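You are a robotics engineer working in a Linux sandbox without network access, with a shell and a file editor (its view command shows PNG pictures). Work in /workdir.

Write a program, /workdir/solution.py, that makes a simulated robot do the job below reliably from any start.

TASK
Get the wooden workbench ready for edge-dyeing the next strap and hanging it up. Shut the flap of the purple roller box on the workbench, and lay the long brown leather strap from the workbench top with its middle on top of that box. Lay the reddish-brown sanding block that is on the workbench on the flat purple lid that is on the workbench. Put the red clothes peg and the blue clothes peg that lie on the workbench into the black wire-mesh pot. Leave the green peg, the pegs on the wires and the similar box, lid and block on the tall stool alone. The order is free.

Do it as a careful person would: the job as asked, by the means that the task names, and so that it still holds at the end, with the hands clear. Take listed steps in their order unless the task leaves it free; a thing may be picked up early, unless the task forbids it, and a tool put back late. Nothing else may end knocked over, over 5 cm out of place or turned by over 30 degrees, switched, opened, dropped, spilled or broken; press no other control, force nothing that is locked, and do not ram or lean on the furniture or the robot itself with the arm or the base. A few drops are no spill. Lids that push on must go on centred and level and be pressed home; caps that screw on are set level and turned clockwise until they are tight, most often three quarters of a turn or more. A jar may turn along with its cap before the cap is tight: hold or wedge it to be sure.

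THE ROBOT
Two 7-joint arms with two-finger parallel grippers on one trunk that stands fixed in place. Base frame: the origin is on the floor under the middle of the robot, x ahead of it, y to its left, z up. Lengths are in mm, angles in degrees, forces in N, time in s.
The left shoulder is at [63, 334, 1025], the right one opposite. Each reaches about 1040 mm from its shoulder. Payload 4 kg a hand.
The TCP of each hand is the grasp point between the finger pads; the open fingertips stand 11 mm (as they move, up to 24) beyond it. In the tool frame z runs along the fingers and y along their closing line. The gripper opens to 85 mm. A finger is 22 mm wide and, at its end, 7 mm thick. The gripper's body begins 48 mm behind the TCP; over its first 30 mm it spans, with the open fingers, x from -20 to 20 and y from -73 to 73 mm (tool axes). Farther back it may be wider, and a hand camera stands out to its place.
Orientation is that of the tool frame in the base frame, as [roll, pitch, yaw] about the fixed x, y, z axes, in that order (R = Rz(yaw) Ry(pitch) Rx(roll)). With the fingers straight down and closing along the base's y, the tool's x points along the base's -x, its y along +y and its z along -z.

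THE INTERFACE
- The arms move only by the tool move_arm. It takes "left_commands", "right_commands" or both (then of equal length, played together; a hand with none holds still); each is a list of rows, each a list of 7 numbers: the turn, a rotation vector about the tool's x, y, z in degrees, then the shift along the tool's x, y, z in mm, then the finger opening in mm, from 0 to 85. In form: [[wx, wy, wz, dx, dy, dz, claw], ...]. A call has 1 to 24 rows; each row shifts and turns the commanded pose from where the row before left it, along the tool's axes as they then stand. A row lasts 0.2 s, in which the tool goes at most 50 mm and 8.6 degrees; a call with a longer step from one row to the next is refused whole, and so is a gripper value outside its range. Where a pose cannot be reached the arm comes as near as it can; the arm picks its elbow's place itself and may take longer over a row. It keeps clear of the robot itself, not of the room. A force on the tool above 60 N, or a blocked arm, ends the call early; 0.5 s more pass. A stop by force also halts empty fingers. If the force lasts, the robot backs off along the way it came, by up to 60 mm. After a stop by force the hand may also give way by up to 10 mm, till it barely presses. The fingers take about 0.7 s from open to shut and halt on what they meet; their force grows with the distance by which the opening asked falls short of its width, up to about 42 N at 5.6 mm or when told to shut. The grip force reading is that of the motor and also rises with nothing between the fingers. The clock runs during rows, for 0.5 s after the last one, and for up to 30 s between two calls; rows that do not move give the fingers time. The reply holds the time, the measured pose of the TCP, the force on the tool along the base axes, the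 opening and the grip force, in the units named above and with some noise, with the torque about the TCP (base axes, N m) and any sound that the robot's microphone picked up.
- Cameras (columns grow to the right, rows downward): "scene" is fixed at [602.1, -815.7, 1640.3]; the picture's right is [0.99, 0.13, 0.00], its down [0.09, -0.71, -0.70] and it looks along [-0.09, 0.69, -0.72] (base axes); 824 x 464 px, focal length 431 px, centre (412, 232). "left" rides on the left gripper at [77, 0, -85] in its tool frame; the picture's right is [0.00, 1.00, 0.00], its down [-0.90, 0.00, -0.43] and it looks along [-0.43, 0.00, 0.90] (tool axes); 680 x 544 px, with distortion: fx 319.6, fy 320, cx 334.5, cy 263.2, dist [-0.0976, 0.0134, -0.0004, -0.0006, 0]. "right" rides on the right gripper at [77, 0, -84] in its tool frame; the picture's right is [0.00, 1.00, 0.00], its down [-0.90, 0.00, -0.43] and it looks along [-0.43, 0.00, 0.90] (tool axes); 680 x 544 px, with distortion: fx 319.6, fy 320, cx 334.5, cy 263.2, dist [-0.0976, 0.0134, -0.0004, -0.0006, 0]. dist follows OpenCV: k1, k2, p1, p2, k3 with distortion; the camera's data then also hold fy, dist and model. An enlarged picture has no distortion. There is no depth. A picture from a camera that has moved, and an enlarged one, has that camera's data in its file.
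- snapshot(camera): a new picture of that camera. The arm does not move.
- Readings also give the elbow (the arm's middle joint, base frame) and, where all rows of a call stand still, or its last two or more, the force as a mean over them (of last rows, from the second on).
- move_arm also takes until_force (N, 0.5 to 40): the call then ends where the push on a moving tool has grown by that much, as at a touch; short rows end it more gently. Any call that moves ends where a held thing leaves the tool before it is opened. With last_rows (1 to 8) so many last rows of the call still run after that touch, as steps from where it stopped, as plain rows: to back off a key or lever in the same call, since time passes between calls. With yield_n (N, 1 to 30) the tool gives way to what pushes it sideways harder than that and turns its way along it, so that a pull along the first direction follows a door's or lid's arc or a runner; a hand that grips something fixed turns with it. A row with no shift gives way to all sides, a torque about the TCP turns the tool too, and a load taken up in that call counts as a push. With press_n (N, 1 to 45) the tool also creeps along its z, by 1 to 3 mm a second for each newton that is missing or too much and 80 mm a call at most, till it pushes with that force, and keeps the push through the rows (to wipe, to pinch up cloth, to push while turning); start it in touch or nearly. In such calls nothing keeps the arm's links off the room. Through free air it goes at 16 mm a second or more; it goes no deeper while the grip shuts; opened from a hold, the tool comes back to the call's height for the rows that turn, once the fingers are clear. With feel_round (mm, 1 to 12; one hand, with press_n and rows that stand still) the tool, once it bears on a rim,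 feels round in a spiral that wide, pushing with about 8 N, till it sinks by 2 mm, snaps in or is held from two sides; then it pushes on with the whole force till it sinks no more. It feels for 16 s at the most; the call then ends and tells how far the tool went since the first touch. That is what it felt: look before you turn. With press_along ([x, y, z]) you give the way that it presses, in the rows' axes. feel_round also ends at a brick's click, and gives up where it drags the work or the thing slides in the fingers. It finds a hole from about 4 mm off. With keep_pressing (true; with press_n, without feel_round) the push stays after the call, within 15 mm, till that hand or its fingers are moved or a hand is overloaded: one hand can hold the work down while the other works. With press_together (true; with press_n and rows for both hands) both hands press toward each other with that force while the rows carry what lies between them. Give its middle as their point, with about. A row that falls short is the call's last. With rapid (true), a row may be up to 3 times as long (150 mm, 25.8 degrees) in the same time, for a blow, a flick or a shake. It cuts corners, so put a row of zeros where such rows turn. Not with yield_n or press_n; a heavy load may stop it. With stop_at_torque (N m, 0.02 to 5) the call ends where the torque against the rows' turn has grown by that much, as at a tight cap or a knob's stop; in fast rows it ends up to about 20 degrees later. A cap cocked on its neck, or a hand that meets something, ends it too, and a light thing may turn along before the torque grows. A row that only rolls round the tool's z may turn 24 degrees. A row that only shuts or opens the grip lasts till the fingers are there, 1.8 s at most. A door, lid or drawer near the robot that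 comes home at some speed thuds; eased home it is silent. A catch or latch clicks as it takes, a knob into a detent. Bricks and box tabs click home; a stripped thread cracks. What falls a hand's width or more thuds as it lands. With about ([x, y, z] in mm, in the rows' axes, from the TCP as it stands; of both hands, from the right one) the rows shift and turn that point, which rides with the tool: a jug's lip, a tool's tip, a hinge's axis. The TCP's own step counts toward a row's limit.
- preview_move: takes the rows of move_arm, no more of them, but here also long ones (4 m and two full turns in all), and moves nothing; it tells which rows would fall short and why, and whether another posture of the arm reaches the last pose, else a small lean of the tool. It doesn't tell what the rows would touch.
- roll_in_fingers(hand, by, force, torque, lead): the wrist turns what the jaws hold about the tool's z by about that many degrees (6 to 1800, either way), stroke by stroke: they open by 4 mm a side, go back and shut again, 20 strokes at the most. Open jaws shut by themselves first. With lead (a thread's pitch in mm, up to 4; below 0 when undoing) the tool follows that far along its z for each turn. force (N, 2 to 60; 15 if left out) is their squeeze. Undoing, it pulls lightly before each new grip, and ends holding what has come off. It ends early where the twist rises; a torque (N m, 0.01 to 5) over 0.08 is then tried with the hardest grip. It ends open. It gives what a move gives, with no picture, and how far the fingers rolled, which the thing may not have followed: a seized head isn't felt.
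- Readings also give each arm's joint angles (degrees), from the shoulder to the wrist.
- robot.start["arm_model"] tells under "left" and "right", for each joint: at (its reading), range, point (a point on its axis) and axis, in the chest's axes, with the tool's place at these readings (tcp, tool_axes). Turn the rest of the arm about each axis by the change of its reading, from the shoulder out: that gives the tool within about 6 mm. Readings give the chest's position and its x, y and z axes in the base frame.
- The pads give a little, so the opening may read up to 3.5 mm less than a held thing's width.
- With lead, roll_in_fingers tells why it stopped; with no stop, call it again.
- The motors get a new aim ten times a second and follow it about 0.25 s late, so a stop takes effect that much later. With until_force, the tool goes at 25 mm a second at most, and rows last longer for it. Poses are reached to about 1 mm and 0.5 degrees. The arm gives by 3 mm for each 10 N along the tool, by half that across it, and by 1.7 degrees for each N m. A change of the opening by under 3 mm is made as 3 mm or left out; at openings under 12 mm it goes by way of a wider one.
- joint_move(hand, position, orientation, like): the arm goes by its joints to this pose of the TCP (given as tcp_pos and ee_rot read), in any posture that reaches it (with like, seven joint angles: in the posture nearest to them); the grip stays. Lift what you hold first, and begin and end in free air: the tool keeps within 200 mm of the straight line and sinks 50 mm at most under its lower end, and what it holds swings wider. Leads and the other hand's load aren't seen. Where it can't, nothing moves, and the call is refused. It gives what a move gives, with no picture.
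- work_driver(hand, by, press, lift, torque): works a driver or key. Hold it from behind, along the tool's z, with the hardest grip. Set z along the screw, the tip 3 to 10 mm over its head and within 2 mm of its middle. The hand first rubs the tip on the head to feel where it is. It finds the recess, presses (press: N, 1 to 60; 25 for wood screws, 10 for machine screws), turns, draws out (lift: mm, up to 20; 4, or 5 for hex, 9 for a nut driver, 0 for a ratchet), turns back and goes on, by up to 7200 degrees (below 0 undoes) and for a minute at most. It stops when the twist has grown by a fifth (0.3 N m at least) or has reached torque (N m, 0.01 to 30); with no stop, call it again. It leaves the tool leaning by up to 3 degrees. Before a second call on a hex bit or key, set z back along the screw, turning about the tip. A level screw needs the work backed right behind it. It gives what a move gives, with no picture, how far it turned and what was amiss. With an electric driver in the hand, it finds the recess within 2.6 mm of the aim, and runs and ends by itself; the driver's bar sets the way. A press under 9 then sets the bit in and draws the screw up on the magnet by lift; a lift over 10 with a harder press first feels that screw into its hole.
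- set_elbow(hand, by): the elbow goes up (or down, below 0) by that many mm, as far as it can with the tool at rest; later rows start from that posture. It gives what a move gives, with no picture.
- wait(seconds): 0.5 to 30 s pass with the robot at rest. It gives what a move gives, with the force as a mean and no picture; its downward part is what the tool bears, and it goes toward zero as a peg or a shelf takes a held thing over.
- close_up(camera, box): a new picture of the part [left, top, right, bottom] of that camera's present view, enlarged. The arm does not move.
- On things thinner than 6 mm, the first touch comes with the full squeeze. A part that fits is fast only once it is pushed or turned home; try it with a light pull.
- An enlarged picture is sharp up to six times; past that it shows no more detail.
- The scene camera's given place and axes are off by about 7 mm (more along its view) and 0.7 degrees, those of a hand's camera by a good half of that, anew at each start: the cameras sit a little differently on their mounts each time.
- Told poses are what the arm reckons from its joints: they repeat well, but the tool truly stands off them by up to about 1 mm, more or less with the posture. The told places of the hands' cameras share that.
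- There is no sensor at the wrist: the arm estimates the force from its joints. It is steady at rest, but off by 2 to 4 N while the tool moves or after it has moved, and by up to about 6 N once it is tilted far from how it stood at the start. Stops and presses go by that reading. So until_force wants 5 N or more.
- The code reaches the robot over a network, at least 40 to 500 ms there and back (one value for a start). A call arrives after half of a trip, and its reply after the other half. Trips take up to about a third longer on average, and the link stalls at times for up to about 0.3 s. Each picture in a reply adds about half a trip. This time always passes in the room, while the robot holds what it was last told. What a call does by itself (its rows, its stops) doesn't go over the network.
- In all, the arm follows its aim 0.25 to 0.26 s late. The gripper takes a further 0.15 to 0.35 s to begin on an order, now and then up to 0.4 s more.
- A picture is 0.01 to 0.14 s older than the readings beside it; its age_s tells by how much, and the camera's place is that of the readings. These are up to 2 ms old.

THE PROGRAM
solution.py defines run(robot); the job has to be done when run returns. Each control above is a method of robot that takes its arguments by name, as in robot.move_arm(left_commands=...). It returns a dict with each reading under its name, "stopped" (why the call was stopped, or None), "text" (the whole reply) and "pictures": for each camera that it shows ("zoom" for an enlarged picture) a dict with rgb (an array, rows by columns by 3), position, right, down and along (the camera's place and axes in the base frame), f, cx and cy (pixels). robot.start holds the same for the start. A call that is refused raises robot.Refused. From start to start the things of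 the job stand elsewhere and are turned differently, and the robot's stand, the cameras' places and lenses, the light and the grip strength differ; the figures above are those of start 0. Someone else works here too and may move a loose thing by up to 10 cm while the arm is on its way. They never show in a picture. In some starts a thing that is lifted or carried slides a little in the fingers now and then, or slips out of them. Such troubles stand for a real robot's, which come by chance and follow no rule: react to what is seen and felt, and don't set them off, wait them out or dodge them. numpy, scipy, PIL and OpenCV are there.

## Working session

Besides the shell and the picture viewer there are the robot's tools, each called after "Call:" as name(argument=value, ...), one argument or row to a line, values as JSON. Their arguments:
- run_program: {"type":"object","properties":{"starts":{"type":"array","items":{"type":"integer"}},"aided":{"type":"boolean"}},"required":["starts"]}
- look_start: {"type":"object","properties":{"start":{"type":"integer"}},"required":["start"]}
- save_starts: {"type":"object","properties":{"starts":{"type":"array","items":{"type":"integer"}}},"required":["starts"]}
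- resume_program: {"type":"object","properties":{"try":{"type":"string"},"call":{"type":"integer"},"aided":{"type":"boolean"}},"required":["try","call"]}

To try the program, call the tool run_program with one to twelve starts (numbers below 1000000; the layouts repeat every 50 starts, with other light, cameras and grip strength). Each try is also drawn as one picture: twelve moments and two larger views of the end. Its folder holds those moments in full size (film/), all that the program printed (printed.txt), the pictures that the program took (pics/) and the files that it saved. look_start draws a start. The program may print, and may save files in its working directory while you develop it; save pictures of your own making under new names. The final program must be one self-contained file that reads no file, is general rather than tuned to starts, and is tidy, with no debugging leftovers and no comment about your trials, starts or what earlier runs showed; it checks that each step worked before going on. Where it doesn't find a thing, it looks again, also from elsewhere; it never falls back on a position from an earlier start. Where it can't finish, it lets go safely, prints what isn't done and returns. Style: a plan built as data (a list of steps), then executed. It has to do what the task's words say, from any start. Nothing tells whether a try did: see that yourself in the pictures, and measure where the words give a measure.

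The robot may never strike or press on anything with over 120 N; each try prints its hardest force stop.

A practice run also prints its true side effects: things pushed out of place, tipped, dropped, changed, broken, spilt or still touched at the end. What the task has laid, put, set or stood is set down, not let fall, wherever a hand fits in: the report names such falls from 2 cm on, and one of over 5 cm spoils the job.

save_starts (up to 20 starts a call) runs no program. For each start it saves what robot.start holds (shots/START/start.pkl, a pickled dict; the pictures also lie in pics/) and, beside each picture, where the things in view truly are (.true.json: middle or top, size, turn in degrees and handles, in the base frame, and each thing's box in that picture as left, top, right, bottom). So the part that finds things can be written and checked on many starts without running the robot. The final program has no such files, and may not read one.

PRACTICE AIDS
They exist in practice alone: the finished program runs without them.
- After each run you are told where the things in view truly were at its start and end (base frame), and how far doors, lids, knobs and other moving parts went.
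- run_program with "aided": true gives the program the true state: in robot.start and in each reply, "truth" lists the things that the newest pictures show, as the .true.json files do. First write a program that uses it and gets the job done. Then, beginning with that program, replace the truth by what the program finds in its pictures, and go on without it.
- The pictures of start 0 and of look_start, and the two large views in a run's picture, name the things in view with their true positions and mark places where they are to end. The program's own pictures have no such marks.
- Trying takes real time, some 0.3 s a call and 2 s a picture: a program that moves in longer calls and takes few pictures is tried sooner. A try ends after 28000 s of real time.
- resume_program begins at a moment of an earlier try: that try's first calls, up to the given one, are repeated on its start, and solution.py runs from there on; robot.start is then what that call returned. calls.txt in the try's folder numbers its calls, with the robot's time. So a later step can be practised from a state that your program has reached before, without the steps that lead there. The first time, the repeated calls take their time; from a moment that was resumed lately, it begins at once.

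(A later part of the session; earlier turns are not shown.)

View /workdir/runs/002_start1/pics/000_scene.png

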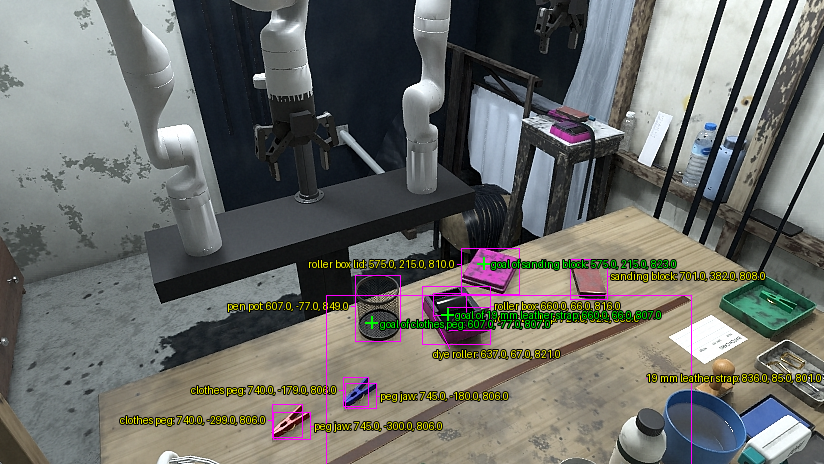

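```bash
cd /workdir; cat > tab.py <<'E'
import json,pickle,sys,glob,numpy as np
for i in sorted(int(p.split('/')[1]) for p in glob.glob('shots/*')):
    s=pickle.load(open(f'shots/{i}/start.pkl','rb'))
    th={}
    for c in ('scene','left','right'):
        for t in json.load(open(f'shots/{i}/pics/000_{c}.true.json'))['things']:
            th[(t['name'],tuple(t['centre']))]=t
    p=s['pictures']['scene']
    print('==',i,'cam',p['position'],p['along'],p['f'],'L',s['left_tcp_pos'],'R',s['right_tcp_pos'])
    for k,t in sorted(th.items()):
        print('   ',{a:b for a,b in t.items() if a not in('box','moves','shut_open','own_corners')})
E
python3 tab.py | head -150 | cut -c1-260
python3 -c "
import cv2,numpy as np
for k in range(0,20,4):
    ims=[cv2.imread(f'shots/{i}/pics/000_scene.png') for i in range(k,k+4)]
    cv2.imwrite(f'pics/m{k}.png',np.vstack([np.hstack(ims[:2]),np.hstack(ims[2:])]))
"
```

```text
== 0 cam [ 602.1 -815.7 1640.3] [-0.0879  0.6935 -0.7151] 430.9 L [364.6, 93.2, 1165.0] R [323.9, -191.3, 1189.3]
    {'name': '19 mm leather strap', 'centre': [786.0, 85.0, 801.0], 'corners': [[804.0, 525.0, 801.0], [785.0, 525.0, 801.0], [785.0, -355.0, 801.0], [804.0, -355.0, 801.0]], 'top_z': 801.0, 'lies_open': 1.0}
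    {'name': 'clothes peg', 'centre': [690.0, -299.0, 806.0], 'size': [13.0, 27.0, 62.0], 'yaw': -45.0, 'tilt': 90, 'foot_top_z': [800.0, 813.0]}
    {'name': 'clothes peg', 'centre': [690.0, -179.0, 806.0], 'size': [13.0, 27.0, 62.0], 'yaw': -44.0, 'tilt': 90, 'foot_top_z': [800.0, 813.0]}
    {'name': 'dye roller', 'centre': [580.0, -42.0, 821.0], 'axis': [-0.94, -0.34, 0.0], 'pivot': [581.0, -41.0, 821.0], 'now': -0.0}
    {'name': 'pen pot', 'centre': [643.0, -476.0, 849.0], 'size': [80.0, 80.0, 98.0], 'yaw': 48.0, 'tilt': 0, 'foot_top_z': [800.0, 898.0]}
    {'name': 'roller box', 'centre': [589.0, -63.0, 816.0], 'size': [112.0, 92.0, 32.0], 'yaw': 110.0, 'tilt': 0, 'foot_top_z': [800.0, 832.0]}
    {'name': 'roller box flap', 'centre': [604.0, -126.0, 858.0], 'axis': [0.94, 0.34, 0.0], 'pivot': [607.0, -113.0, 831.0], 'now': 115.0}
    {'name': 'roller box lid', 'centre': [682.0, 200.0, 810.0], 'size': [118.0, 98.0, 20.0], 'yaw': -177.0, 'tilt': 0, 'foot_top_z': [800.0, 820.0]}
    {'name': 'sanding block', 'centre': [716.0, 500.0, 808.0], 'size': [115.0, 54.0, 17.0], 'yaw': 73.0, 'tilt': 0, 'foot_top_z': [800.0, 817.0]}
== 1 cam [1282.3 -365.1 1509.7] [-0.7234  0.4073 -0.5575] 504.7 L [301.8, 582.4, 1190.9] R [437.0, -142.5, 1088.6]
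    {'name': '19 mm leather strap', 'centre': [836.0, 85.0, 801.0], 'corners': [[854.0, 525.0, 801.0], [835.0, 525.0, 801.0], [835.0, -355.0, 801.0], [854.0, -355.0, 801.0]], 'top_z': 801.0, 'lies_open': 1.0}
    {'name': 'clothes peg', 'centre': [740.0, -299.0, 806.0], 'size': [13.0, 27.0, 62.0], 'yaw': -44.0, 'tilt': 90, 'foot_top_z': [800.0, 813.0]}
    {'name': 'clothes peg', 'centre': [740.0, -179.0, 806.0], 'size': [13.0, 27.0, 62.0], 'yaw': -44.0, 'tilt': 90, 'foot_top_z': [800.0, 813.0]}
    {'name': 'dye roller', 'centre': [637.0, 67.0, 821.0], 'axis': [-0.1, -0.99, 0.0], 'pivot': [637.0, 68.0, 821.0], 'now': -0.0}
    {'name': 'peg jaw', 'centre': [745.0, -300.0, 806.0], 'axis': [0.0, 0.0, 1.0], 'pivot': [740.0, -300.0, 806.0], 'now': -0.0}
    {'name': 'peg jaw', 'centre': [745.0, -180.0, 806.0], 'axis': [0.0, 0.0, 1.0], 'pivot': [740.0, -180.0, 806.0], 'now': -0.0}
    {'name': 'pen pot', 'centre': [607.0, -77.0, 849.0], 'size': [80.0, 80.0, 98.0], 'yaw': 165.0, 'tilt': 0, 'foot_top_z': [800.0, 898.0]}
    {'name': 'roller box', 'centre': [660.0, 66.0, 816.0], 'size': [112.0, 92.0, 32.0], 'yaw': 174.0, 'tilt': 0, 'foot_top_z': [800.0, 832.0]}
    {'name': 'roller box flap', 'centre': [723.0, 52.0, 858.0], 'axis': [0.1, 0.99, 0.0], 'pivot': [713.0, 61.0, 831.0], 'now': 115.0}
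    {'name': 'roller box lid', 'centre': [575.0, 215.0, 810.0], 'size': [118.0, 98.0, 20.0], 'yaw': -55.0, 'tilt': 0, 'foot_top_z': [800.0, 820.0]}
    {'name': 'sanding block', 'centre': [701.0, 382.0, 808.0], 'size': [115.0, 54.0, 17.0], 'yaw': 146.0, 'tilt': 0, 'foot_top_z': [800.0, 817.0]}
== 2 cam [1382.6 -125.6 1421.3] [-0.8454  0.0397 -0.5327] 637.4 L [445.3, 114.1, 1119.1] R [383.0, -254.2, 1131.5]
    {'name': '19 mm leather strap', 'centre': [836.0, 85.0, 801.0], 'corners': [[854.0, 525.0, 801.0], [835.0, 525.0, 801.0], [835.0, -355.0, 801.0], [854.0, -355.0, 801.0]], 'top_z': 801.0, 'lies_open': 1.0}
    {'name': 'clothes peg', 'centre': [740.0, -299.0, 806.0], 'size': [13.0, 27.0, 62.0], 'yaw': -44.0, 'tilt': 90, 'foot_top_z': [800.0, 813.0]}
    {'name': 'clothes peg', 'centre': [740.0, -179.0, 806.0], 'size': [13.0, 27.0, 62.0], 'yaw': -43.0, 'tilt': 90, 'foot_top_z': [800.0, 813.0]}
    {'name': 'dye roller', 'centre': [596.0, -191.0, 821.0], 'axis': [0.04, -1.0, 0.0], 'pivot': [596.0, -190.0, 821.0], 'now': -0.0}
    {'name': 'pen pot', 'centre': [698.0, -431.0, 849.0], 'size': [80.0, 80.0, 98.0], 'yaw': 53.0, 'tilt': 0, 'foot_top_z': [800.0, 898.0]}
    {'name': 'roller box', 'centre': [619.0, -189.0, 816.0], 'size': [112.0, 92.0, 32.0], 'yaw': -178.0, 'tilt': 0, 'foot_top_z': [800.0, 832.0]}
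    {'name': 'roller box flap', 'centre': [684.0, -194.0, 858.0], 'axis': [-0.04, 1.0, 0.0], 'pivot': [672.0, -187.0, 831.0], 'now': 115.0}
    {'name': 'roller box lid', 'centre': [664.0, 99.0, 810.0], 'size': [118.0, 98.0, 20.0], 'yaw': -40.0, 'tilt': 0, 'foot_top_z': [800.0, 820.0]}
    {'name': 'sanding block', 'centre': [609.0, 268.0, 808.0], 'size': [115.0, 54.0, 17.0], 'yaw': 44.0, 'tilt': 0, 'foot_top_z': [800.0, 817.0]}
== 3 cam [1172.5  326.9 1625.4] [-0.6776 -0.2281 -0.6992] 569.5 L [389.8, 243.7, 1152.9] R [355.4, -123.8, 1174.1]
    {'name': '19 mm leather strap', 'centre': [786.0, 135.0, 801.0], 'corners': [[804.0, 575.0, 801.0], [785.0, 575.0, 801.0], [785.0, -305.0, 801.0], [804.0, -305.0, 801.0]], 'top_z': 801.0, 'lies_open': 1.0}
    {'name': 'clothes peg', 'centre': [690.0, -249.0, 806.0], 'size': [13.0, 27.0, 62.0], 'yaw': -44.0, 'tilt': 90, 'foot_top_z': [800.0, 813.0]}
    {'name': 'clothes peg', 'centre': [690.0, -129.0, 806.0], 'size': [13.0, 27.0, 62.0], 'yaw': -44.0, 'tilt': 90, 'foot_top_z': [800.0, 813.0]}
    {'name': 'dye roller', 'centre': [560.0, -5.0, 821.0], 'axis': [0.98, 0.18, 0.0], 'pivot': [559.0, -6.0, 821.0], 'now': -0.0}
    {'name': 'pen pot', 'centre': [513.0, -308.0, 849.0], 'size': [80.0, 80.0, 98.0], 'yaw': 51.0, 'tilt': 0, 'foot_top_z': [800.0, 898.0]}
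    {'name': 'roller box', 'centre': [555.0, 17.0, 816.0], 'size': [112.0, 92.0, 32.0], 'yaw': -79.0, 'tilt': 0, 'foot_top_z': [800.0, 832.0]}
    {'name': 'roller box flap', 'centre': [551.0, 82.0, 858.0], 'axis': [-0.98, -0.18, 0.0], 'pivot': [545.0, 69.0, 831.0], 'now': 115.0}
    {'name': 'roller box lid', 'centre': [543.0, 324.0, 810.0], 'size': [118.0, 98.0, 20.0], 'yaw': -11.0, 'tilt': 0, 'foot_top_z': [800.0, 820.0]}
    {'name': 'sanding block', 'centre': [525.0, 492.0, 808.0], 'size': [115.0, 54.0, 17.0], 'yaw': -54.0, 'tilt': 0, 'foot_top_z': [800.0, 817.0]}
== 4 cam [1034.1  321.7 1718.9] [-0.4564 -0.352  -0.8172] 428.6 L [415.4, 195.7, 1161.1] R [335.4, -171.1, 1201.7]
    {'name': '19 mm leather strap', 'centre': [836.0, 85.0, 801.0], 'corners': [[854.0, 525.0, 801.0], [835.0, 525.0, 801.0], [835.0, -355.0, 801.0], [854.0, -355.0, 801.0]], 'top_z': 801.0, 'lies_open': 1.0}
    {'name': 'clothes peg', 'centre': [740.0, -299.0, 806.0], 'size': [13.0, 27.0, 62.0], 'yaw': -43.0, 'tilt': 90, 'foot_top_z': [800.0, 813.0]}
    {'name': 'clothes peg', 'centre': [740.0, -179.0, 806.0], 'size': [13.0, 27.0, 62.0], 'yaw': -44.0, 'tilt': 90, 'foot_top_z': [800.0, 813.0]}
    {'name': 'dye roller', 'centre': [640.0, 18.0, 821.0], 'axis': [0.33, -0.94, 0.0], 'pivot': [639.0, 18.0, 821.0], 'now': -0.0}
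    {'name': 'pen pot', 'centre': [572.0, -463.0, 849.0], 'size': [80.0, 80.0, 98.0], 'yaw': 44.0, 'tilt': 0, 'foot_top_z': [800.0, 898.0]}
    {'name': 'roller box', 'centre': [661.0, 26.0, 816.0], 'size': [112.0, 92.0, 32.0], 'yaw': -161.0, 'tilt': 0, 'foot_top_z': [800.0, 832.0]}
    {'name': 'roller box flap', 'centre': [724.0, 40.0, 858.0], 'axis': [-0.33, 0.94, 0.0], 'pivot': [711.0, 43.0, 831.0], 'now': 115.0}
    {'name': 'roller box lid', 'centre': [587.0, 262.0, 810.0], 'size': [118.0, 98.0, 20.0], 'yaw': 76.0, 'tilt': 0, 'foot_top_z': [800.0, 820.0]}
    {'name': 'sanding block', 'centre': [741.0, 260.0, 808.0], 'size': [115.0, 54.0, 17.0], 'yaw': 121.0, 'tilt': 0, 'foot_top_z': [800.0, 817.0]}
== 5 cam [1238.9 -236.9 1425.2] [-0.7982  0.2591 -0.5438] 567.8 L [364.1, 95.5, 1180.1] R [392.7, -239.0, 1124.9]
    {'name': '19 mm leather strap', 'centre': [786.0, 85.0, 801.0], 'corners': [[804.0, 525.0, 801.0], [785.0, 525.0, 801.0], [785.0, -355.0, 801.0], [804.0, -355.0, 801.0]], 'top_z': 801.0, 'lies_open': 1.0}
    {'name': 'clothes peg', 'centre': [690.0, -299.0, 806.0], 'size': [13.0, 27.0, 62.0], 'yaw': -44.0, 'tilt': 90, 'foot_top_z': [800.0, 813.0]}
    {'name': 'clothes peg', 'centre': [690.0, -179.0, 806.0], 'size': [13.0, 27.0, 62.0], 'yaw': -43.0, 'tilt': 90, 'foot_top_z': [800.0, 813.0]}
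    {'name': 'dye roller', 'centre': [524.0, -69.0, 821.0], 'axis': [-0.64, -0.77, 0.0], 'pivot': [524.0, -68.0, 821.0], 'now': -0.0}
    {'name': 'peg jaw', 'centre': [695.0, -300.0, 806.0], 'axis': [0.0, 0.0, 1.0], 'pivot': [690.0, -300.0, 806.0], 'now': -0.0}
    {'name': 'peg jaw', 'centre': [695.0, -180.0, 806.0], 'axis': [0.0, 0.0, 1.0], 'pivot': [690.0, -180.0, 806.0], 'now': -0.0}
    {'name': 'pen pot', 'centre': [532.0, -224.0, 849.0], 'size': [80.0, 80.0, 98.0], 'yaw': -82.0, 'tilt': 0, 'foot_top_z': [800.0, 898.0]}
    {'name': 'roller box', 'centre': [542.0, -83.0, 816.0], 'size': [112.0, 92.0, 32.0], 'yaw': 141.0, 'tilt': 0, 'foot_top_z': [800.0, 832.0]}
    {'name': 'roller box flap', 'centre': [587.0, -130.0, 858.0], 'axis': [0.64, 0.77, 0.0], 'pivot': [583.0, -117.0, 831.0], 'now': 115.0}
    {'name': 'roller box lid', 'centre': [595.0, 154.0, 810.0], 'size': [118.0, 98.0, 20.0], 'yaw': 164.0, 'tilt': 0, 'foot_top_z': [800.0, 820.0]}
    {'name': 'sanding block', 'centre': [521.0, 353.0, 808.0], 'size': [115.0, 54.0, 17.0], 'yaw': -96.0, 'tilt': 0, 'foot_top_z': [800.0, 817.0]}
== 6 cam [1401.5 -306.1 1608.2] [-0.7713  0.2516 -0.5847] 613.7 L [326.8, 556.9, 1167.7] R [330.2, -179.4, 1193.1]
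    {'name': '19 mm leather strap', 'centre': [836.0, 35.0, 801.0], 'corners': [[854.0, 475.0, 801.0], [835.0, 475.0, 801.0], [835.0, -405.0, 801.0], [854.0, -405.0, 801.0]], 'top_z': 801.0, 'lies_open': 1.0}
    {'name': 'clothes peg', 'centre': [740.0, -349.0, 806.0], 'size': [13.0, 27.0, 62.0], 'yaw': -45.0, 'tilt': 90, 'foot_top_z': [800.0, 813.0]}
    {'name': 'clothes peg', 'centre': [740.0, -229.0, 806.0], 'size': [13.0, 27.0, 62.0], 'yaw': -43.0, 'tilt': 90, 'foot_top_z': [800.0, 813.0]}
    {'name': 'pen pot', 'centre': [588.0, -495.0, 849.0], 'size': [80.0, 80.0, 98.0], 'yaw': -110.0, 'tilt': 0, 'foot_top_z': [800.0, 898.0]}
    {'name': 'roller box', 'centre': [570.0, 14.0, 816.0], 'size': [112.0, 92.0, 32.0], 'yaw': -125.0, 'tilt': 0, 'foot_top_z': [800.0, 832.0]}
    {'name': 'roller box flap', 'centre': [613.0, 63.0, 858.0], 'axis': [-0.82, 0.57, 0.0], 'pivot': [600.0, 58.0, 831.0], 'now': 115.0}
    {'name': 'roller box lid', 'centre': [725.0, 148.0, 810.0], 'size': [118.0, 98.0, 20.0], 'yaw': -165.0, 'tilt': 0, 'foot_top_z': [800.0, 820.0]}
    {'name': 'sanding block', 'centre': [740.0, 405.0, 808.0], 'size': [115.0, 54.0, 17.0], 'yaw': 59.0, 'tilt': 0, 'foot_top_z': [800.0, 817.0]}
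== 7 cam [ 915.7 -610.6 1680.8] [-0.3254  0.5095 -0.7965] 460.1 L [435.2, 148.8, 1139.2] R [423.9, -178.4, 1110.7]
    {'name': '19 mm leather strap', 'centre': [836.0, 35.0, 801.0], 'corners': [[854.0, 475.0, 801.0], [835.0, 475.0, 801.0], [835.0, -405.0, 801.0], [854.0, -405.0, 801.0]], 'top_z': 801.0, 'lies_open': 1.0}
    {'name': 'clothes peg', 'centre': [740.0, -349.0, 806.0], 'size': [13.0, 27.0, 62.0], 'yaw': -45.0, 'tilt': 90, 'foot_top_z': [800.0, 813.0]}
    {'name': 'clothes peg', 'centre': [740.0, -229.0, 806.0], 'size': [13.0, 27.0, 62.0], 'yaw': -43.0, 'tilt': 90, 'foot_top_z': [800.0, 813.0]}
    {'name': 'dye roller', 'centre': [596.0, -11.0, 821.0], 'axis': [1.0, 0.01, 0.0], 'pivot': [595.0, -11.0, 821.0], 'now': -0.0}
    {'name': 'peg jaw', 'centre': [745.0, -230.0, 806.0], 'axis': [0.0, 0.0, 1.0], 'pivot': [740.0, -230.0, 806.0], 'now': -0.0}
    {'name': 'pen pot', 'centre': [657.0, -506.0, 849.0], 'size': [80.0, 80.0, 98.0], 'yaw': -139.0, 'tilt': 0, 'foot_top_z': [800.0, 898.0]}
    {'name': 'roller box', 'centre': [595.0, 12.0, 816.0], 'size': [112.0, 92.0, 32.0], 'yaw': -90.0, 'tilt': 0, 'foot_top_z': [800.0, 832.0]}
    {'name': 'roller box flap', 'centre': [602.0, 76.0, 858.0], 'axis': [-1.0, -0.01, 0.0], 'pivot': [595.0, 65.0, 831.0], 'now': 115.0}
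    {'name': 'roller box lid', 'centre': [750.0, 165.0, 810.0], 'size': [118.0, 98.0, 20.0], 'yaw': -8.0, 'tilt': 0, 'foot_top_z': [800.0, 820.0]}
    {'name': 'sanding block', 'centre': [636.0, 267.0, 808.0], 'size': [115.0, 54.0, 17.0], 'yaw': 5.0, 'tilt': 0, 'foot_top_z': [800.0, 817.0]}
== 8 cam [1203.8 -864.1 1705.7] [-0.4431  0.6907 -0.5715] 585.4 L [275.9, 602.4, 1169.5] R [447.3, -103.5, 1113.3]
    {'name': '19 mm leather strap', 'centre': [886.0, 85.0, 801.0], 'corners': [[904.0, 525.0, 801.0], [885.0, 525.0, 801.0], [885.0, -355.0, 801.0], [904.0, -355.0, 801.0]], 'top_z': 801.0, 'lies_open': 1.0}
    {'name': 'clothes peg', 'centre': [790.0, -299.0, 806.0], 'size': [13.0, 27.0, 62.0], 'yaw': -44.0, 'tilt': 90, 'foot_top_z': [800.0, 813.0]}
    {'name': 'clothes peg', 'centre': [790.0, -179.0, 806.0], 'size': [13.0, 27.0, 62.0], 'yaw': -44.0, 'tilt': 90, 'foot_top_z': [800.0, 813.0]}
    {'name': 'pen pot', 'centre': [714.0, -34.0, 849.0], 'size': [80.0, 80.0, 98.0], 'yaw': -98.0, 'tilt': 0, 'foot_top_z': [800.0, 898.0]}
    {'name': 'roller box', 'centre': [807.0, 141.0, 816.0], 'size': [112.0, 92.0, 32.0], 'yaw': -99.0, 'tilt': 0, 'foot_top_z': [800.0, 832.0]}
    {'name': 'roller box flap', 'centre': [824.0, 204.0, 858.0], 'axis': [-0.99, 0.15, 0.0], 'pivot': [815.0, 193.0, 831.0], 'now': 115.0}
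    {'name': 'roller box lid', 'centre': [618.0, 294.0, 810.0], 'size': [118.0, 98.0, 20.0], 'yaw': -79.0, 'tilt': 0, 'foot_top_z': [800.0, 820.0]}
    {'name': 'sanding block', 'centre': [755.0, 532.0, 808.0], 'size': [115.0, 54.0, 17.0], 'yaw': -176.0, 'tilt': 0, 'foot_top_z': [800.0, 817.0]}
== 9 cam [1299.9 -161.  1627.2] [-0.7147  0.1851 -0.6745] 546.2 L [331.9, 550.4, 1141.4] R [399.2, -227.8, 1141.9]
    {'name': '19 mm leather strap', 'centre': [886.0, 85.0, 801.0], 'corners': [[904.0, 525.0, 801.0], [885.0, 525.0, 801.0], [885.0, -355.0, 801.0], [904.0, -355.0, 801.0]], 'top_z': 801.0, 'lies_open': 1.0}
    {'name': 'clothes peg', 'centre': [790.0, -299.0, 806.0], 'size': [13.0, 27.0, 62.0], 'yaw': -45.0, 'tilt': 90, 'foot_top_z': [800.0, 813.0]}
    {'name': 'clothes peg', 'centre': [790.0, -179.0, 806.0], 'size': [13.0, 27.0, 62.0], 'yaw': -43.0, 'tilt': 90, 'foot_top_z': [800.0, 813.0]}
    {'name': 'dye roller', 'centre': [636.0, -34.0, 821.0], 'axis': [-0.99, -0.15, 0.0], 'pivot': [637.0, -34.0, 821.0], 'now': -0.0}
    {'name': 'pen pot', 'centre': [699.0, -178.0, 849.0], 'size': [80.0, 80.0, 98.0], 'yaw': -90.0, 'tilt': 0, 'foot_top_z': [800.0, 898.0]}
    {'name': 'roller box', 'centre': [640.0, -57.0, 816.0], 'size': [112.0, 92.0, 32.0], 'yaw': 98.0, 'tilt': 0, 'foot_top_z': [800.0, 832.0]}
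    {'name': 'roller box flap', 'centre': [642.0, -122.0, 858.0], 'axis': [0.99, 0.15, 0.0], 'pivot': [648.0, -109.0, 831.0], 'now': 115.0}
    {'name': 'roller box lid', 'centre': [640.0, 248.0, 810.0], 'size': [118.0, 98.0, 20.0], 'yaw': 94.0, 'tilt': 0, 'foot_top_z': [800.0, 820.0]}
    {'name': 'sanding block', 'centre': [821.0, 167.0, 808.0], 'size': [115.0, 54.0, 17.0], 'yaw': 69.0, 'tilt': 0, 'foot_top_z': [800.0, 817.0]}
== 10 cam [ 960.8  561.5 1700.8] [-0.4813 -0.4079 -0.7759] 436.3 L [348.8, 140.8, 1194.6] R [337.2, -166.4, 1203.8]
    {'name': '19 mm leather strap', 'centre': [786.0, 135.0, 801.0], 'corners': [[804.0, 575.0, 801.0], [785.0, 575.0, 801.0], [785.0, -305.0, 801.0], [804.0, -305.0, 801.0]], 'top_z': 801.0, 'lies_open': 1.0}
    {'name': 'clothes peg', 'centre': [690.0, -249.0, 806.0], 'size': [13.0, 27.0, 62.0], 'yaw': -44.0, 'tilt': 90, 'foot_top_z': [800.0, 813.0]}
    {'name': 'clothes peg', 'centre': [690.0, -129.0, 806.0], 'size': [13.0, 27.0, 62.0], 'yaw': -44.0, 'tilt': 90, 'foot_top_z': [800.0, 813.0]}
    {'name': 'pen pot', 'centre': [536.0, -246.0, 849.0], 'size': [80.0, 80.0, 98.0], 'yaw': -75.0, 'tilt': 0, 'foot_top_z': [800.0, 898.0]}
    {'name': 'roller box', 'centre': [670.0, -22.0, 816.0], 'size': [112.0, 92.0, 32.0], 'yaw': 175.0, 'tilt': 0, 'foot_top_z': [800.0, 832.0]}
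    {'name': 'roller box flap', 'centre': [734.0, -35.0, 858.0], 'axis': [0.08, 1.0, 0.0], 'pivot': [723.0, -26.0, 831.0], 'now': 115.0}
    {'name': 'roller box lid', 'centre': [535.0, 150.0, 810.0], 'size': [118.0, 98.0, 20.0], 'yaw': -39.0, 'tilt': 0, 'foot_top_z': [800.0, 820.0]}
    {'name': 'sanding block', 'centre': [558.0, 523.0, 808.0], 'size': [115.0, 54.0, 17.0], 'yaw': 163.0, 'tilt': 0, 'foot_top_z': [800.0, 817.0]}
== 11 cam [ 718.1  692.2 1798.7] [-0.1021 -0.6564 -0.7475] 637.4 L [446.1, 603.9, 1088.9] R [326.8, -186.4, 1214.6]
    {'name': '19 mm dyed strap', 'centre': [467.0, 970.0, 933.0], 'corners': [[474.0, 976.0, 660.0], [457.0, 970.0, 967.0], [459.0, 964.0, 797.0], [476.0, 969.0, 1326.0]], 'top_z': 1326.0, 'lies_open': 0.02}
    {'name': '19 mm leather strap', 'centre': [886.0, 35.0, 801.0], 'corners': [[904.0, 475.0, 801.0], [885.0, 475.0, 801.0], [885.0, -405.0, 801.0], [904.0, -405.0, 801.0]], 'top_z': 801.0, 'lies_open': 1.0}
    {'name': '21 mm dyed strap', 'centre': [577.0, 970.0, 882.0], 'corners': [[587.0, 972.0, 438.0], [566.0, 972.0, 438.0], [566.0, 969.0, 1326.0], [587.0, 969.0, 1326.0]], 'top_z': 1326.0, 'lies_open': 0.04}
    {'name': 'clothes peg', 'centre': [790.0, -349.0, 806.0], 'size': [13.0, 27.0, 62.0], 'yaw': -45.0, 'tilt': 90, 'foot_top_z': [800.0, 813.0]}
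    {'name': 'clothes peg', 'centre': [790.0, -229.0, 806.0], 'size': [13.0, 27.0, 62.0], 'yaw': -43.0, 'tilt': 90, 'foot_top_z': [800.0, 813.0]}
    {'name': 'pen pot', 'centre': [703.0, -458.0, 849.0], 'size': [80.0, 80.0, 98.0], 'yaw': 108.0, 'tilt': 0, 'foot_top_z': [800.0, 898.0]}
    {'name': 'roller box', 'centre': [702.0, -87.0, 816.0], 'size': [112.0, 92.0, 32.0], 'yaw': -18.0, 'tilt': 0, 'foot_top_z': [800.0, 832.0]}
    {'name': 'roller box flap', 'centre': [643.0, -60.0, 858.0], 'axis': [-0.31, -0.95, 0.0], 'pivot': [652.0, -70.0, 831.0], 'now': 115.0}
    {'name': 'roller box lid', 'centre': [797.0, 66.0, 810.0], 'size': [118.0, 98.0, 20.0], 'yaw': -4.0, 'tilt': 0, 'foot_top_z': [800.0, 820.0]}
    {'name': 'sanding block', 'centre': [712.0, 177.0, 808.0], 'size': [115.0, 54.0, 17.0], 'yaw': 172.0, 'tilt': 0, 'foot_top_z': [800.0, 817.0]}
== 12 cam [ 830.4 -432.5 1716.1] [-0.2887  0.4287 -0.8561] 444.6 L [446.9, 107.1, 1089.0] R [391.9, -240.9, 1112.0]
    {'name': '19 mm leather strap', 'centre': [786.0, 35.0, 801.0], 'corners': [[804.0, 475.0, 801.0], [785.0, 475.0, 801.0], [785.0, -405.0, 801.0], [804.0, -405.0, 801.0]], 'top_z': 801.0, 'lies_open': 1.0}
    {'name': 'clothes peg', 'centre': [690.0, -349.0, 806.0], 'size': [13.0, 27.0, 62.0], 'yaw': -44.0, 'tilt': 90, 'foot_top_z': [800.0, 813.0]}
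    {'name': 'clothes peg', 'centre': [690.0, -229.0, 806.0], 'size': [13.0, 27.0, 62.0], 'yaw': -43.0, 'tilt': 90, 'foot_top_z': [800.0, 813.0]}
    {'name': 'dye roller', 'centre': [581.0, -156.0, 821.0], 'axis': [0.49, 0.87, 0.0], 'pivot': [581.0, -157.0, 821.0], 'now': -0.0}
    {'name': 'peg jaw', 'centre': [695.0, -350.0, 806.0], 'axis': [0.0, 0.0, 1.0], 'pivot': [690.0, -350.0, 806.0], 'now': -0.0}
    {'name': 'peg jaw', 'centre': [695.0, -230.0, 806.0], 'axis': [0.0, 0.0, 1.0], 'pivot': [690.0, -230.0, 806.0], 'now': -0.0}
    {'name': 'pen pot', 'centre': [517.0, -334.0, 849.0], 'size': [80.0, 80.0, 98.0], 'yaw': 114.0, 'tilt': 0, 'foot_top_z': [800.0, 898.0]}
    {'name': 'roller box', 'centre': [561.0, -146.0, 816.0], 'size': [112.0, 92.0, 32.0], 'yaw': -30.0, 'tilt': 0, 'foot_top_z': [800.0, 832.0]}
    {'name': 'roller box flap', 'centre': [509.0, -108.0, 858.0], 'axis': [-0.49, -0.87, 0.0], 'pivot': [515.0, -120.0, 831.0], 'now': 115.0}
    {'name': 'roller box lid', 'centre': [551.0, 206.0, 810.0], 'size': [118.0, 98.0, 20.0], 'yaw': -161.0, 'tilt': 0, 'foot_top_z': [800.0, 820.0]}
    {'name': 'sanding block', 'centre': [694.0, 359.0, 808.0], 'size': [115.0, 54.0, 17.0], 'yaw': 40.0, 'tilt': 0, 'foot_top_z': [800.0, 817.0]}
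== 13 cam [1408.4  -84.7 1450.7] [-0.8297  0.0798 -0.5525] 637.4 L [443.0, 124.4, 1088.9] R [425.9, -337.6, 1119.5]
    {'name': '19 mm leather strap', 'centre': [836.0, 85.0, 801.0], 'corners': [[854.0, 525.0, 801.0], [835.0, 525.0, 801.0], [835.0, -355.0, 801.0], [854.0, -355.0, 801.0]], 'top_z': 801.0, 'lies_open': 1.0}
    {'name': 'clothes peg', 'centre': [740.0, -299.0, 806.0], 'size': [13.0, 27.0, 62.0], 'yaw': -44.0, 'tilt': 90, 'foot_top_z': [800.0, 813.0]}
    {'name': 'clothes peg', 'centre': [740.0, -179.0, 806.0], 'size': [13.0, 27.0, 62.0], 'yaw': -44.0, 'tilt': 90, 'foot_top_z': [800.0, 813.0]}
    {'name': 'dye roller', 'centre': [613.0, -209.0, 821.0], 'axis': [-0.32, -0.95, 0.0], 'pivot': [613.0, -208.0, 821.0], 'now': -0.0}
    {'name': 'peg jaw', 'centre': [745.0, -300.0, 806.0], 'axis': [0.0, 0.0, 1.0], 'pivot': [740.0, -300.0, 806.0], 'now': -0.0}
    {'name': 'pen pot', 'centre': [700.0, -424.0, 849.0], 'size': [80.0, 80.0, 98.0], 'yaw': -8.0, 'tilt': 0, 'foot_top_z': [800.0, 898.0]}
    {'name': 'roller box', 'centre': [635.0, -215.0, 816.0], 'size': [112.0, 92.0, 32.0], 'yaw': 161.0, 'tilt': 0, 'foot_top_z': [800.0, 832.0]}
    {'name': 'roller box flap', 'centre': [694.0, -243.0, 858.0], 'axis': [0.32, 0.95, 0.0], 'pivot': [685.0, -232.0, 831.0], 'now': 115.0}
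    {'name': 'roller box lid', 'centre': [624.0, 133.0, 810.0], 'size': [118.0, 98.0, 20.0], 'yaw': 54.0, 'tilt': 0, 'foot_top_z': [800.0, 820.0]}
    {'name': 'sanding block', 'centre': [723.0, 384.0, 808.0], 'size': [115.0, 54.0, 17.0], 'yaw': -175.0, 'tilt': 0, 'foot_top_z': [800.0, 817.0]}
== 14 cam [ 847.8  867.5 1583.9] [-0.3427 -0.621  -0.7049] 377.0 L [326.5, 551.9, 1145.4] R [405.5, -216.9, 1173.3]
    {'name': '19 mm leather strap', 'centre': [886.0, 85.0, 801.0], 'corners': [[904.0, 525.0, 801.0], [885.0, 525.0, 801.0], [885.0, -355.0, 801.0], [904.0, -355.0, 801.0]], 'top_z': 801.0, 'lies_open': 1.0}
    {'name': 'clothes peg', 'centre': [790.0, -299.0, 806.0], 'size': [13.0, 27.0, 62.0], 'yaw': -45.0, 'tilt': 90, 'foot_top_z': [800.0, 813.0]}
    {'name': 'clothes peg', 'centre': [790.0, -179.0, 806.0], 'size': [13.0, 27.0, 62.0], 'yaw': -44.0, 'tilt': 90, 'foot_top_z': [800.0, 813.0]}
```

View /workdir/pics/m0.png

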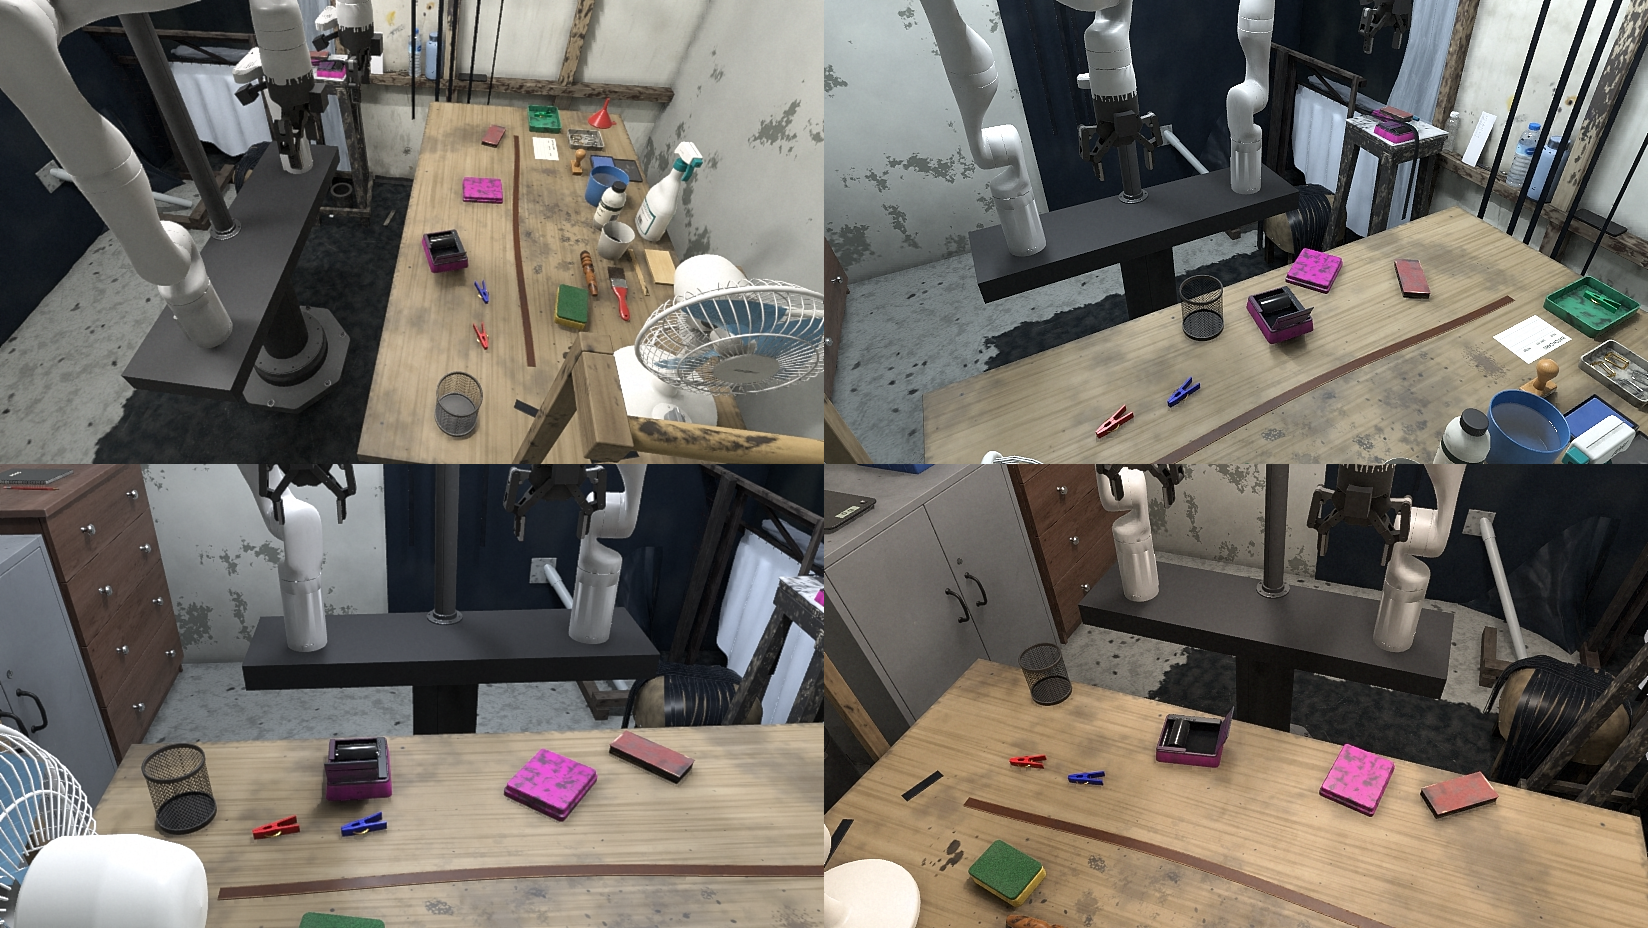

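View /workdir/pics/m4.png

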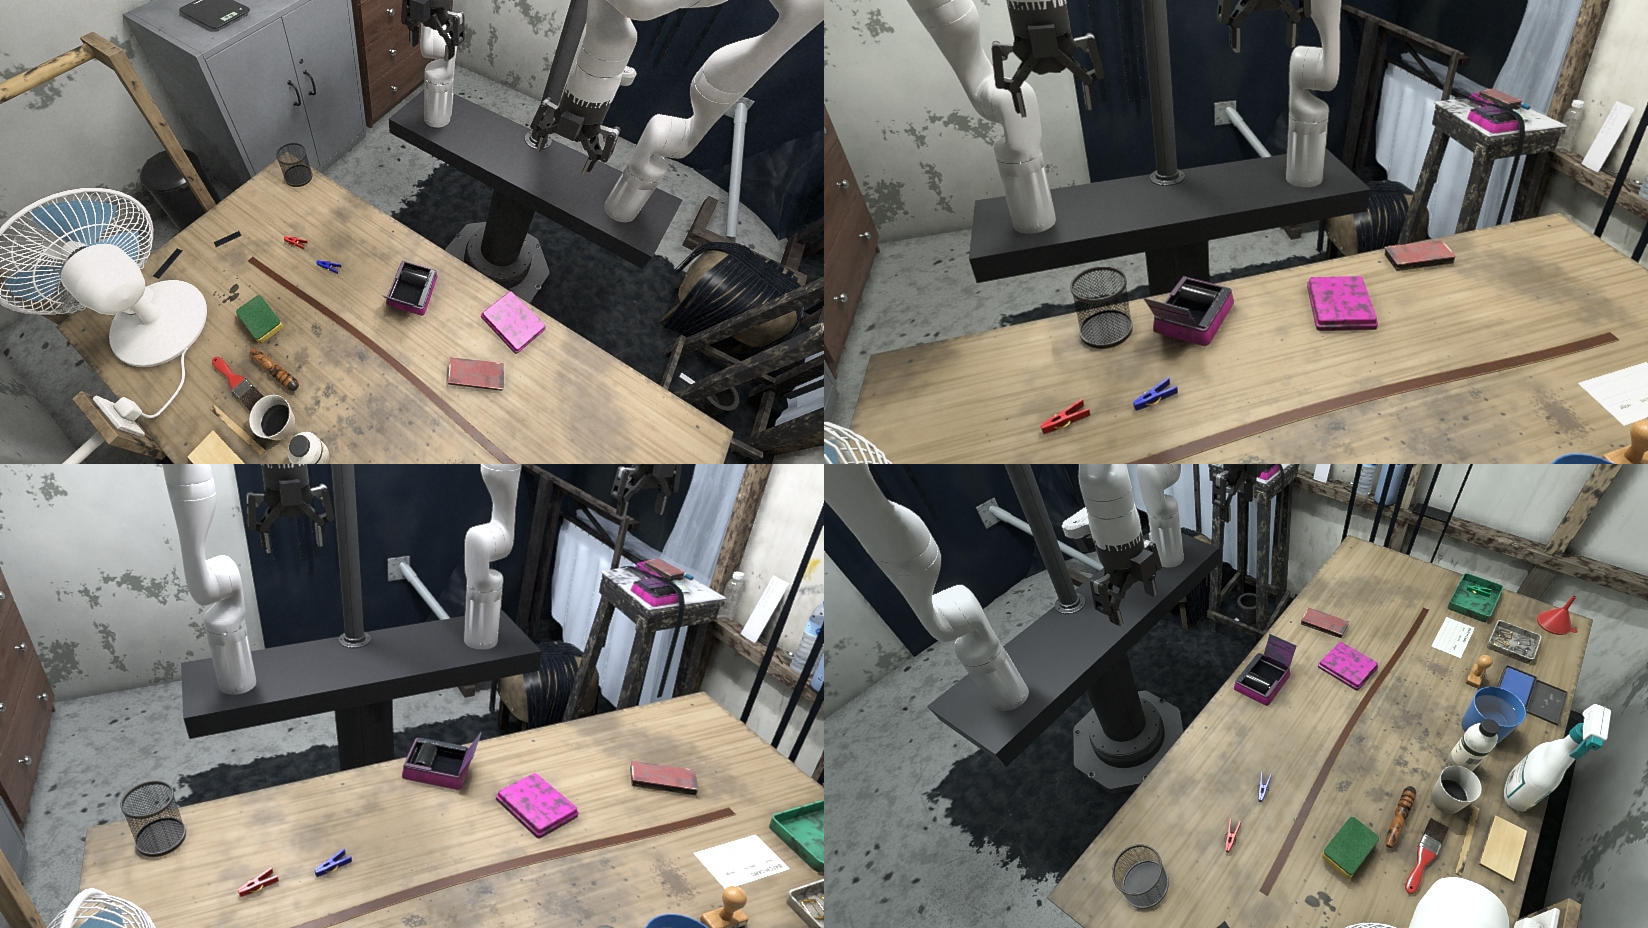

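```bash
cd /workdir; cat > truth.py <<'E'
import json,pickle,glob,numpy as np
def truth(i):
    th={}
    for c in ('scene','left','right'):
        for t in json.load(open(f'shots/{i}/pics/000_{c}.true.json'))['things']:
            th[(t['name'],tuple(t['centre']))]=t
    return list(th.values())
def start(i): return pickle.load(open(f'shots/{i}/start.pkl','rb'))
def ids(): return sorted(int(p.split('/')[1]) for p in glob.glob('shots/*'))
if __name__=='__main__':
  for i in ids():
    T=truth(i); o=f'{i:2d}'
    for n,a in (('19 mm leather strap','strap'),('roller box','box'),('roller box lid','lid'),('sanding block','blk'),('pen pot','pot')):
        for t in T:
            if t['name']==n: o+=f" {a} {t['centre'][0]:.0f},{t['centre'][1]:.0f}"+(f" y{t['yaw']:.0f}" if 'yaw' in t and a!='pot' else '')
    o+=' other '+str({t['name'] for t in T}-{'19 mm leather strap','roller box','roller box lid','sanding block','pen pot','clothes peg','peg jaw','dye roller','roller box flap'})
    print(o)
E
python3 truth.py
python3 -c "
import cv2,numpy as np,json
ims=[]
for i in (1,2,3,5,6,9,13,11,15,16,17,18):
    im=cv2.imread(f'shots/{i}/pics/000_scene.png')
    t=[t for t in json.load(open(f'shots/{i}/pics/000_scene.true.json'))['things'] if t['name']=='roller box']
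    if not t: ims.append(np.zeros((400,400,3),np.uint8)); continue
    b=t[0]['box']; c=((b[0]+b[2])/2,(b[1]+b[3])/2-8)
    ims.append(cv2.resize(cv2.getRectSubPix(im,(110,110),c),(400,400),interpolation=cv2.INTER_CUBIC))
cv2.imwrite('pics/a.png',np.vstack([np.hstack(ims[k:k+4]) for k in (0,4,8)]))
"
```

```text
 0 strap 786,85 box 589,-63 y110 lid 682,200 y-177 blk 716,500 y73 pot 643,-476 other set()
 1 strap 836,85 box 660,66 y174 lid 575,215 y-55 blk 701,382 y146 pot 607,-77 other set()
 2 strap 836,85 box 619,-189 y-178 lid 664,99 y-40 blk 609,268 y44 pot 698,-431 other set()
 3 strap 786,135 box 555,17 y-79 lid 543,324 y-11 blk 525,492 y-54 pot 513,-308 other set()
 4 strap 836,85 box 661,26 y-161 lid 587,262 y76 blk 741,260 y121 pot 572,-463 other set()
 5 strap 786,85 box 542,-83 y141 lid 595,154 y164 blk 521,353 y-96 pot 532,-224 other set()
 6 strap 836,35 box 570,14 y-125 lid 725,148 y-165 blk 740,405 y59 pot 588,-495 other set()
 7 strap 836,35 box 595,12 y-90 lid 750,165 y-8 blk 636,267 y5 pot 657,-506 other set()
 8 strap 886,85 box 807,141 y-99 lid 618,294 y-79 blk 755,532 y-176 pot 714,-34 other set()
 9 strap 886,85 box 640,-57 y98 lid 640,248 y94 blk 821,167 y69 pot 699,-178 other set()
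10 strap 786,135 box 670,-22 y175 lid 535,150 y-39 blk 558,523 y163 pot 536,-246 other set()
11 strap 886,35 box 702,-87 y-18 lid 797,66 y-4 blk 712,177 y172 pot 703,-458 other {'19 mm dyed strap', '21 mm dyed strap'}
12 strap 786,35 box 561,-146 y-30 lid 551,206 y-161 blk 694,359 y40 pot 517,-334 other set()
13 strap 836,85 box 635,-215 y161 lid 624,133 y54 blk 723,384 y-175 pot 700,-424 other set()
14 strap 886,85 box 637,-111 y-45 lid 773,154 y13 blk 799,509 y-147 pot 706,-434 other set()
15 strap 886,85 box 642,33 y-102 lid 786,332 y-70 blk 647,497 y-96 pot 809,-57 other set()
16 strap 786,135 box 631,39 y-160 lid 651,231 y-147 blk 530,459 y144 pot 650,-402 other set()
17 strap 886,85 box 657,-157 y88 lid 648,56 y78 blk 676,315 y37 pot 651,-326 other set()
18 strap 786,135 box 569,73 y-171 lid 537,429 y12 blk 682,511 y131 pot 557,-405 other set()
19 strap 836,135 box 747,102 y98 lid 623,351 y21 blk 663,534 y139 pot 559,-324 other set()
```

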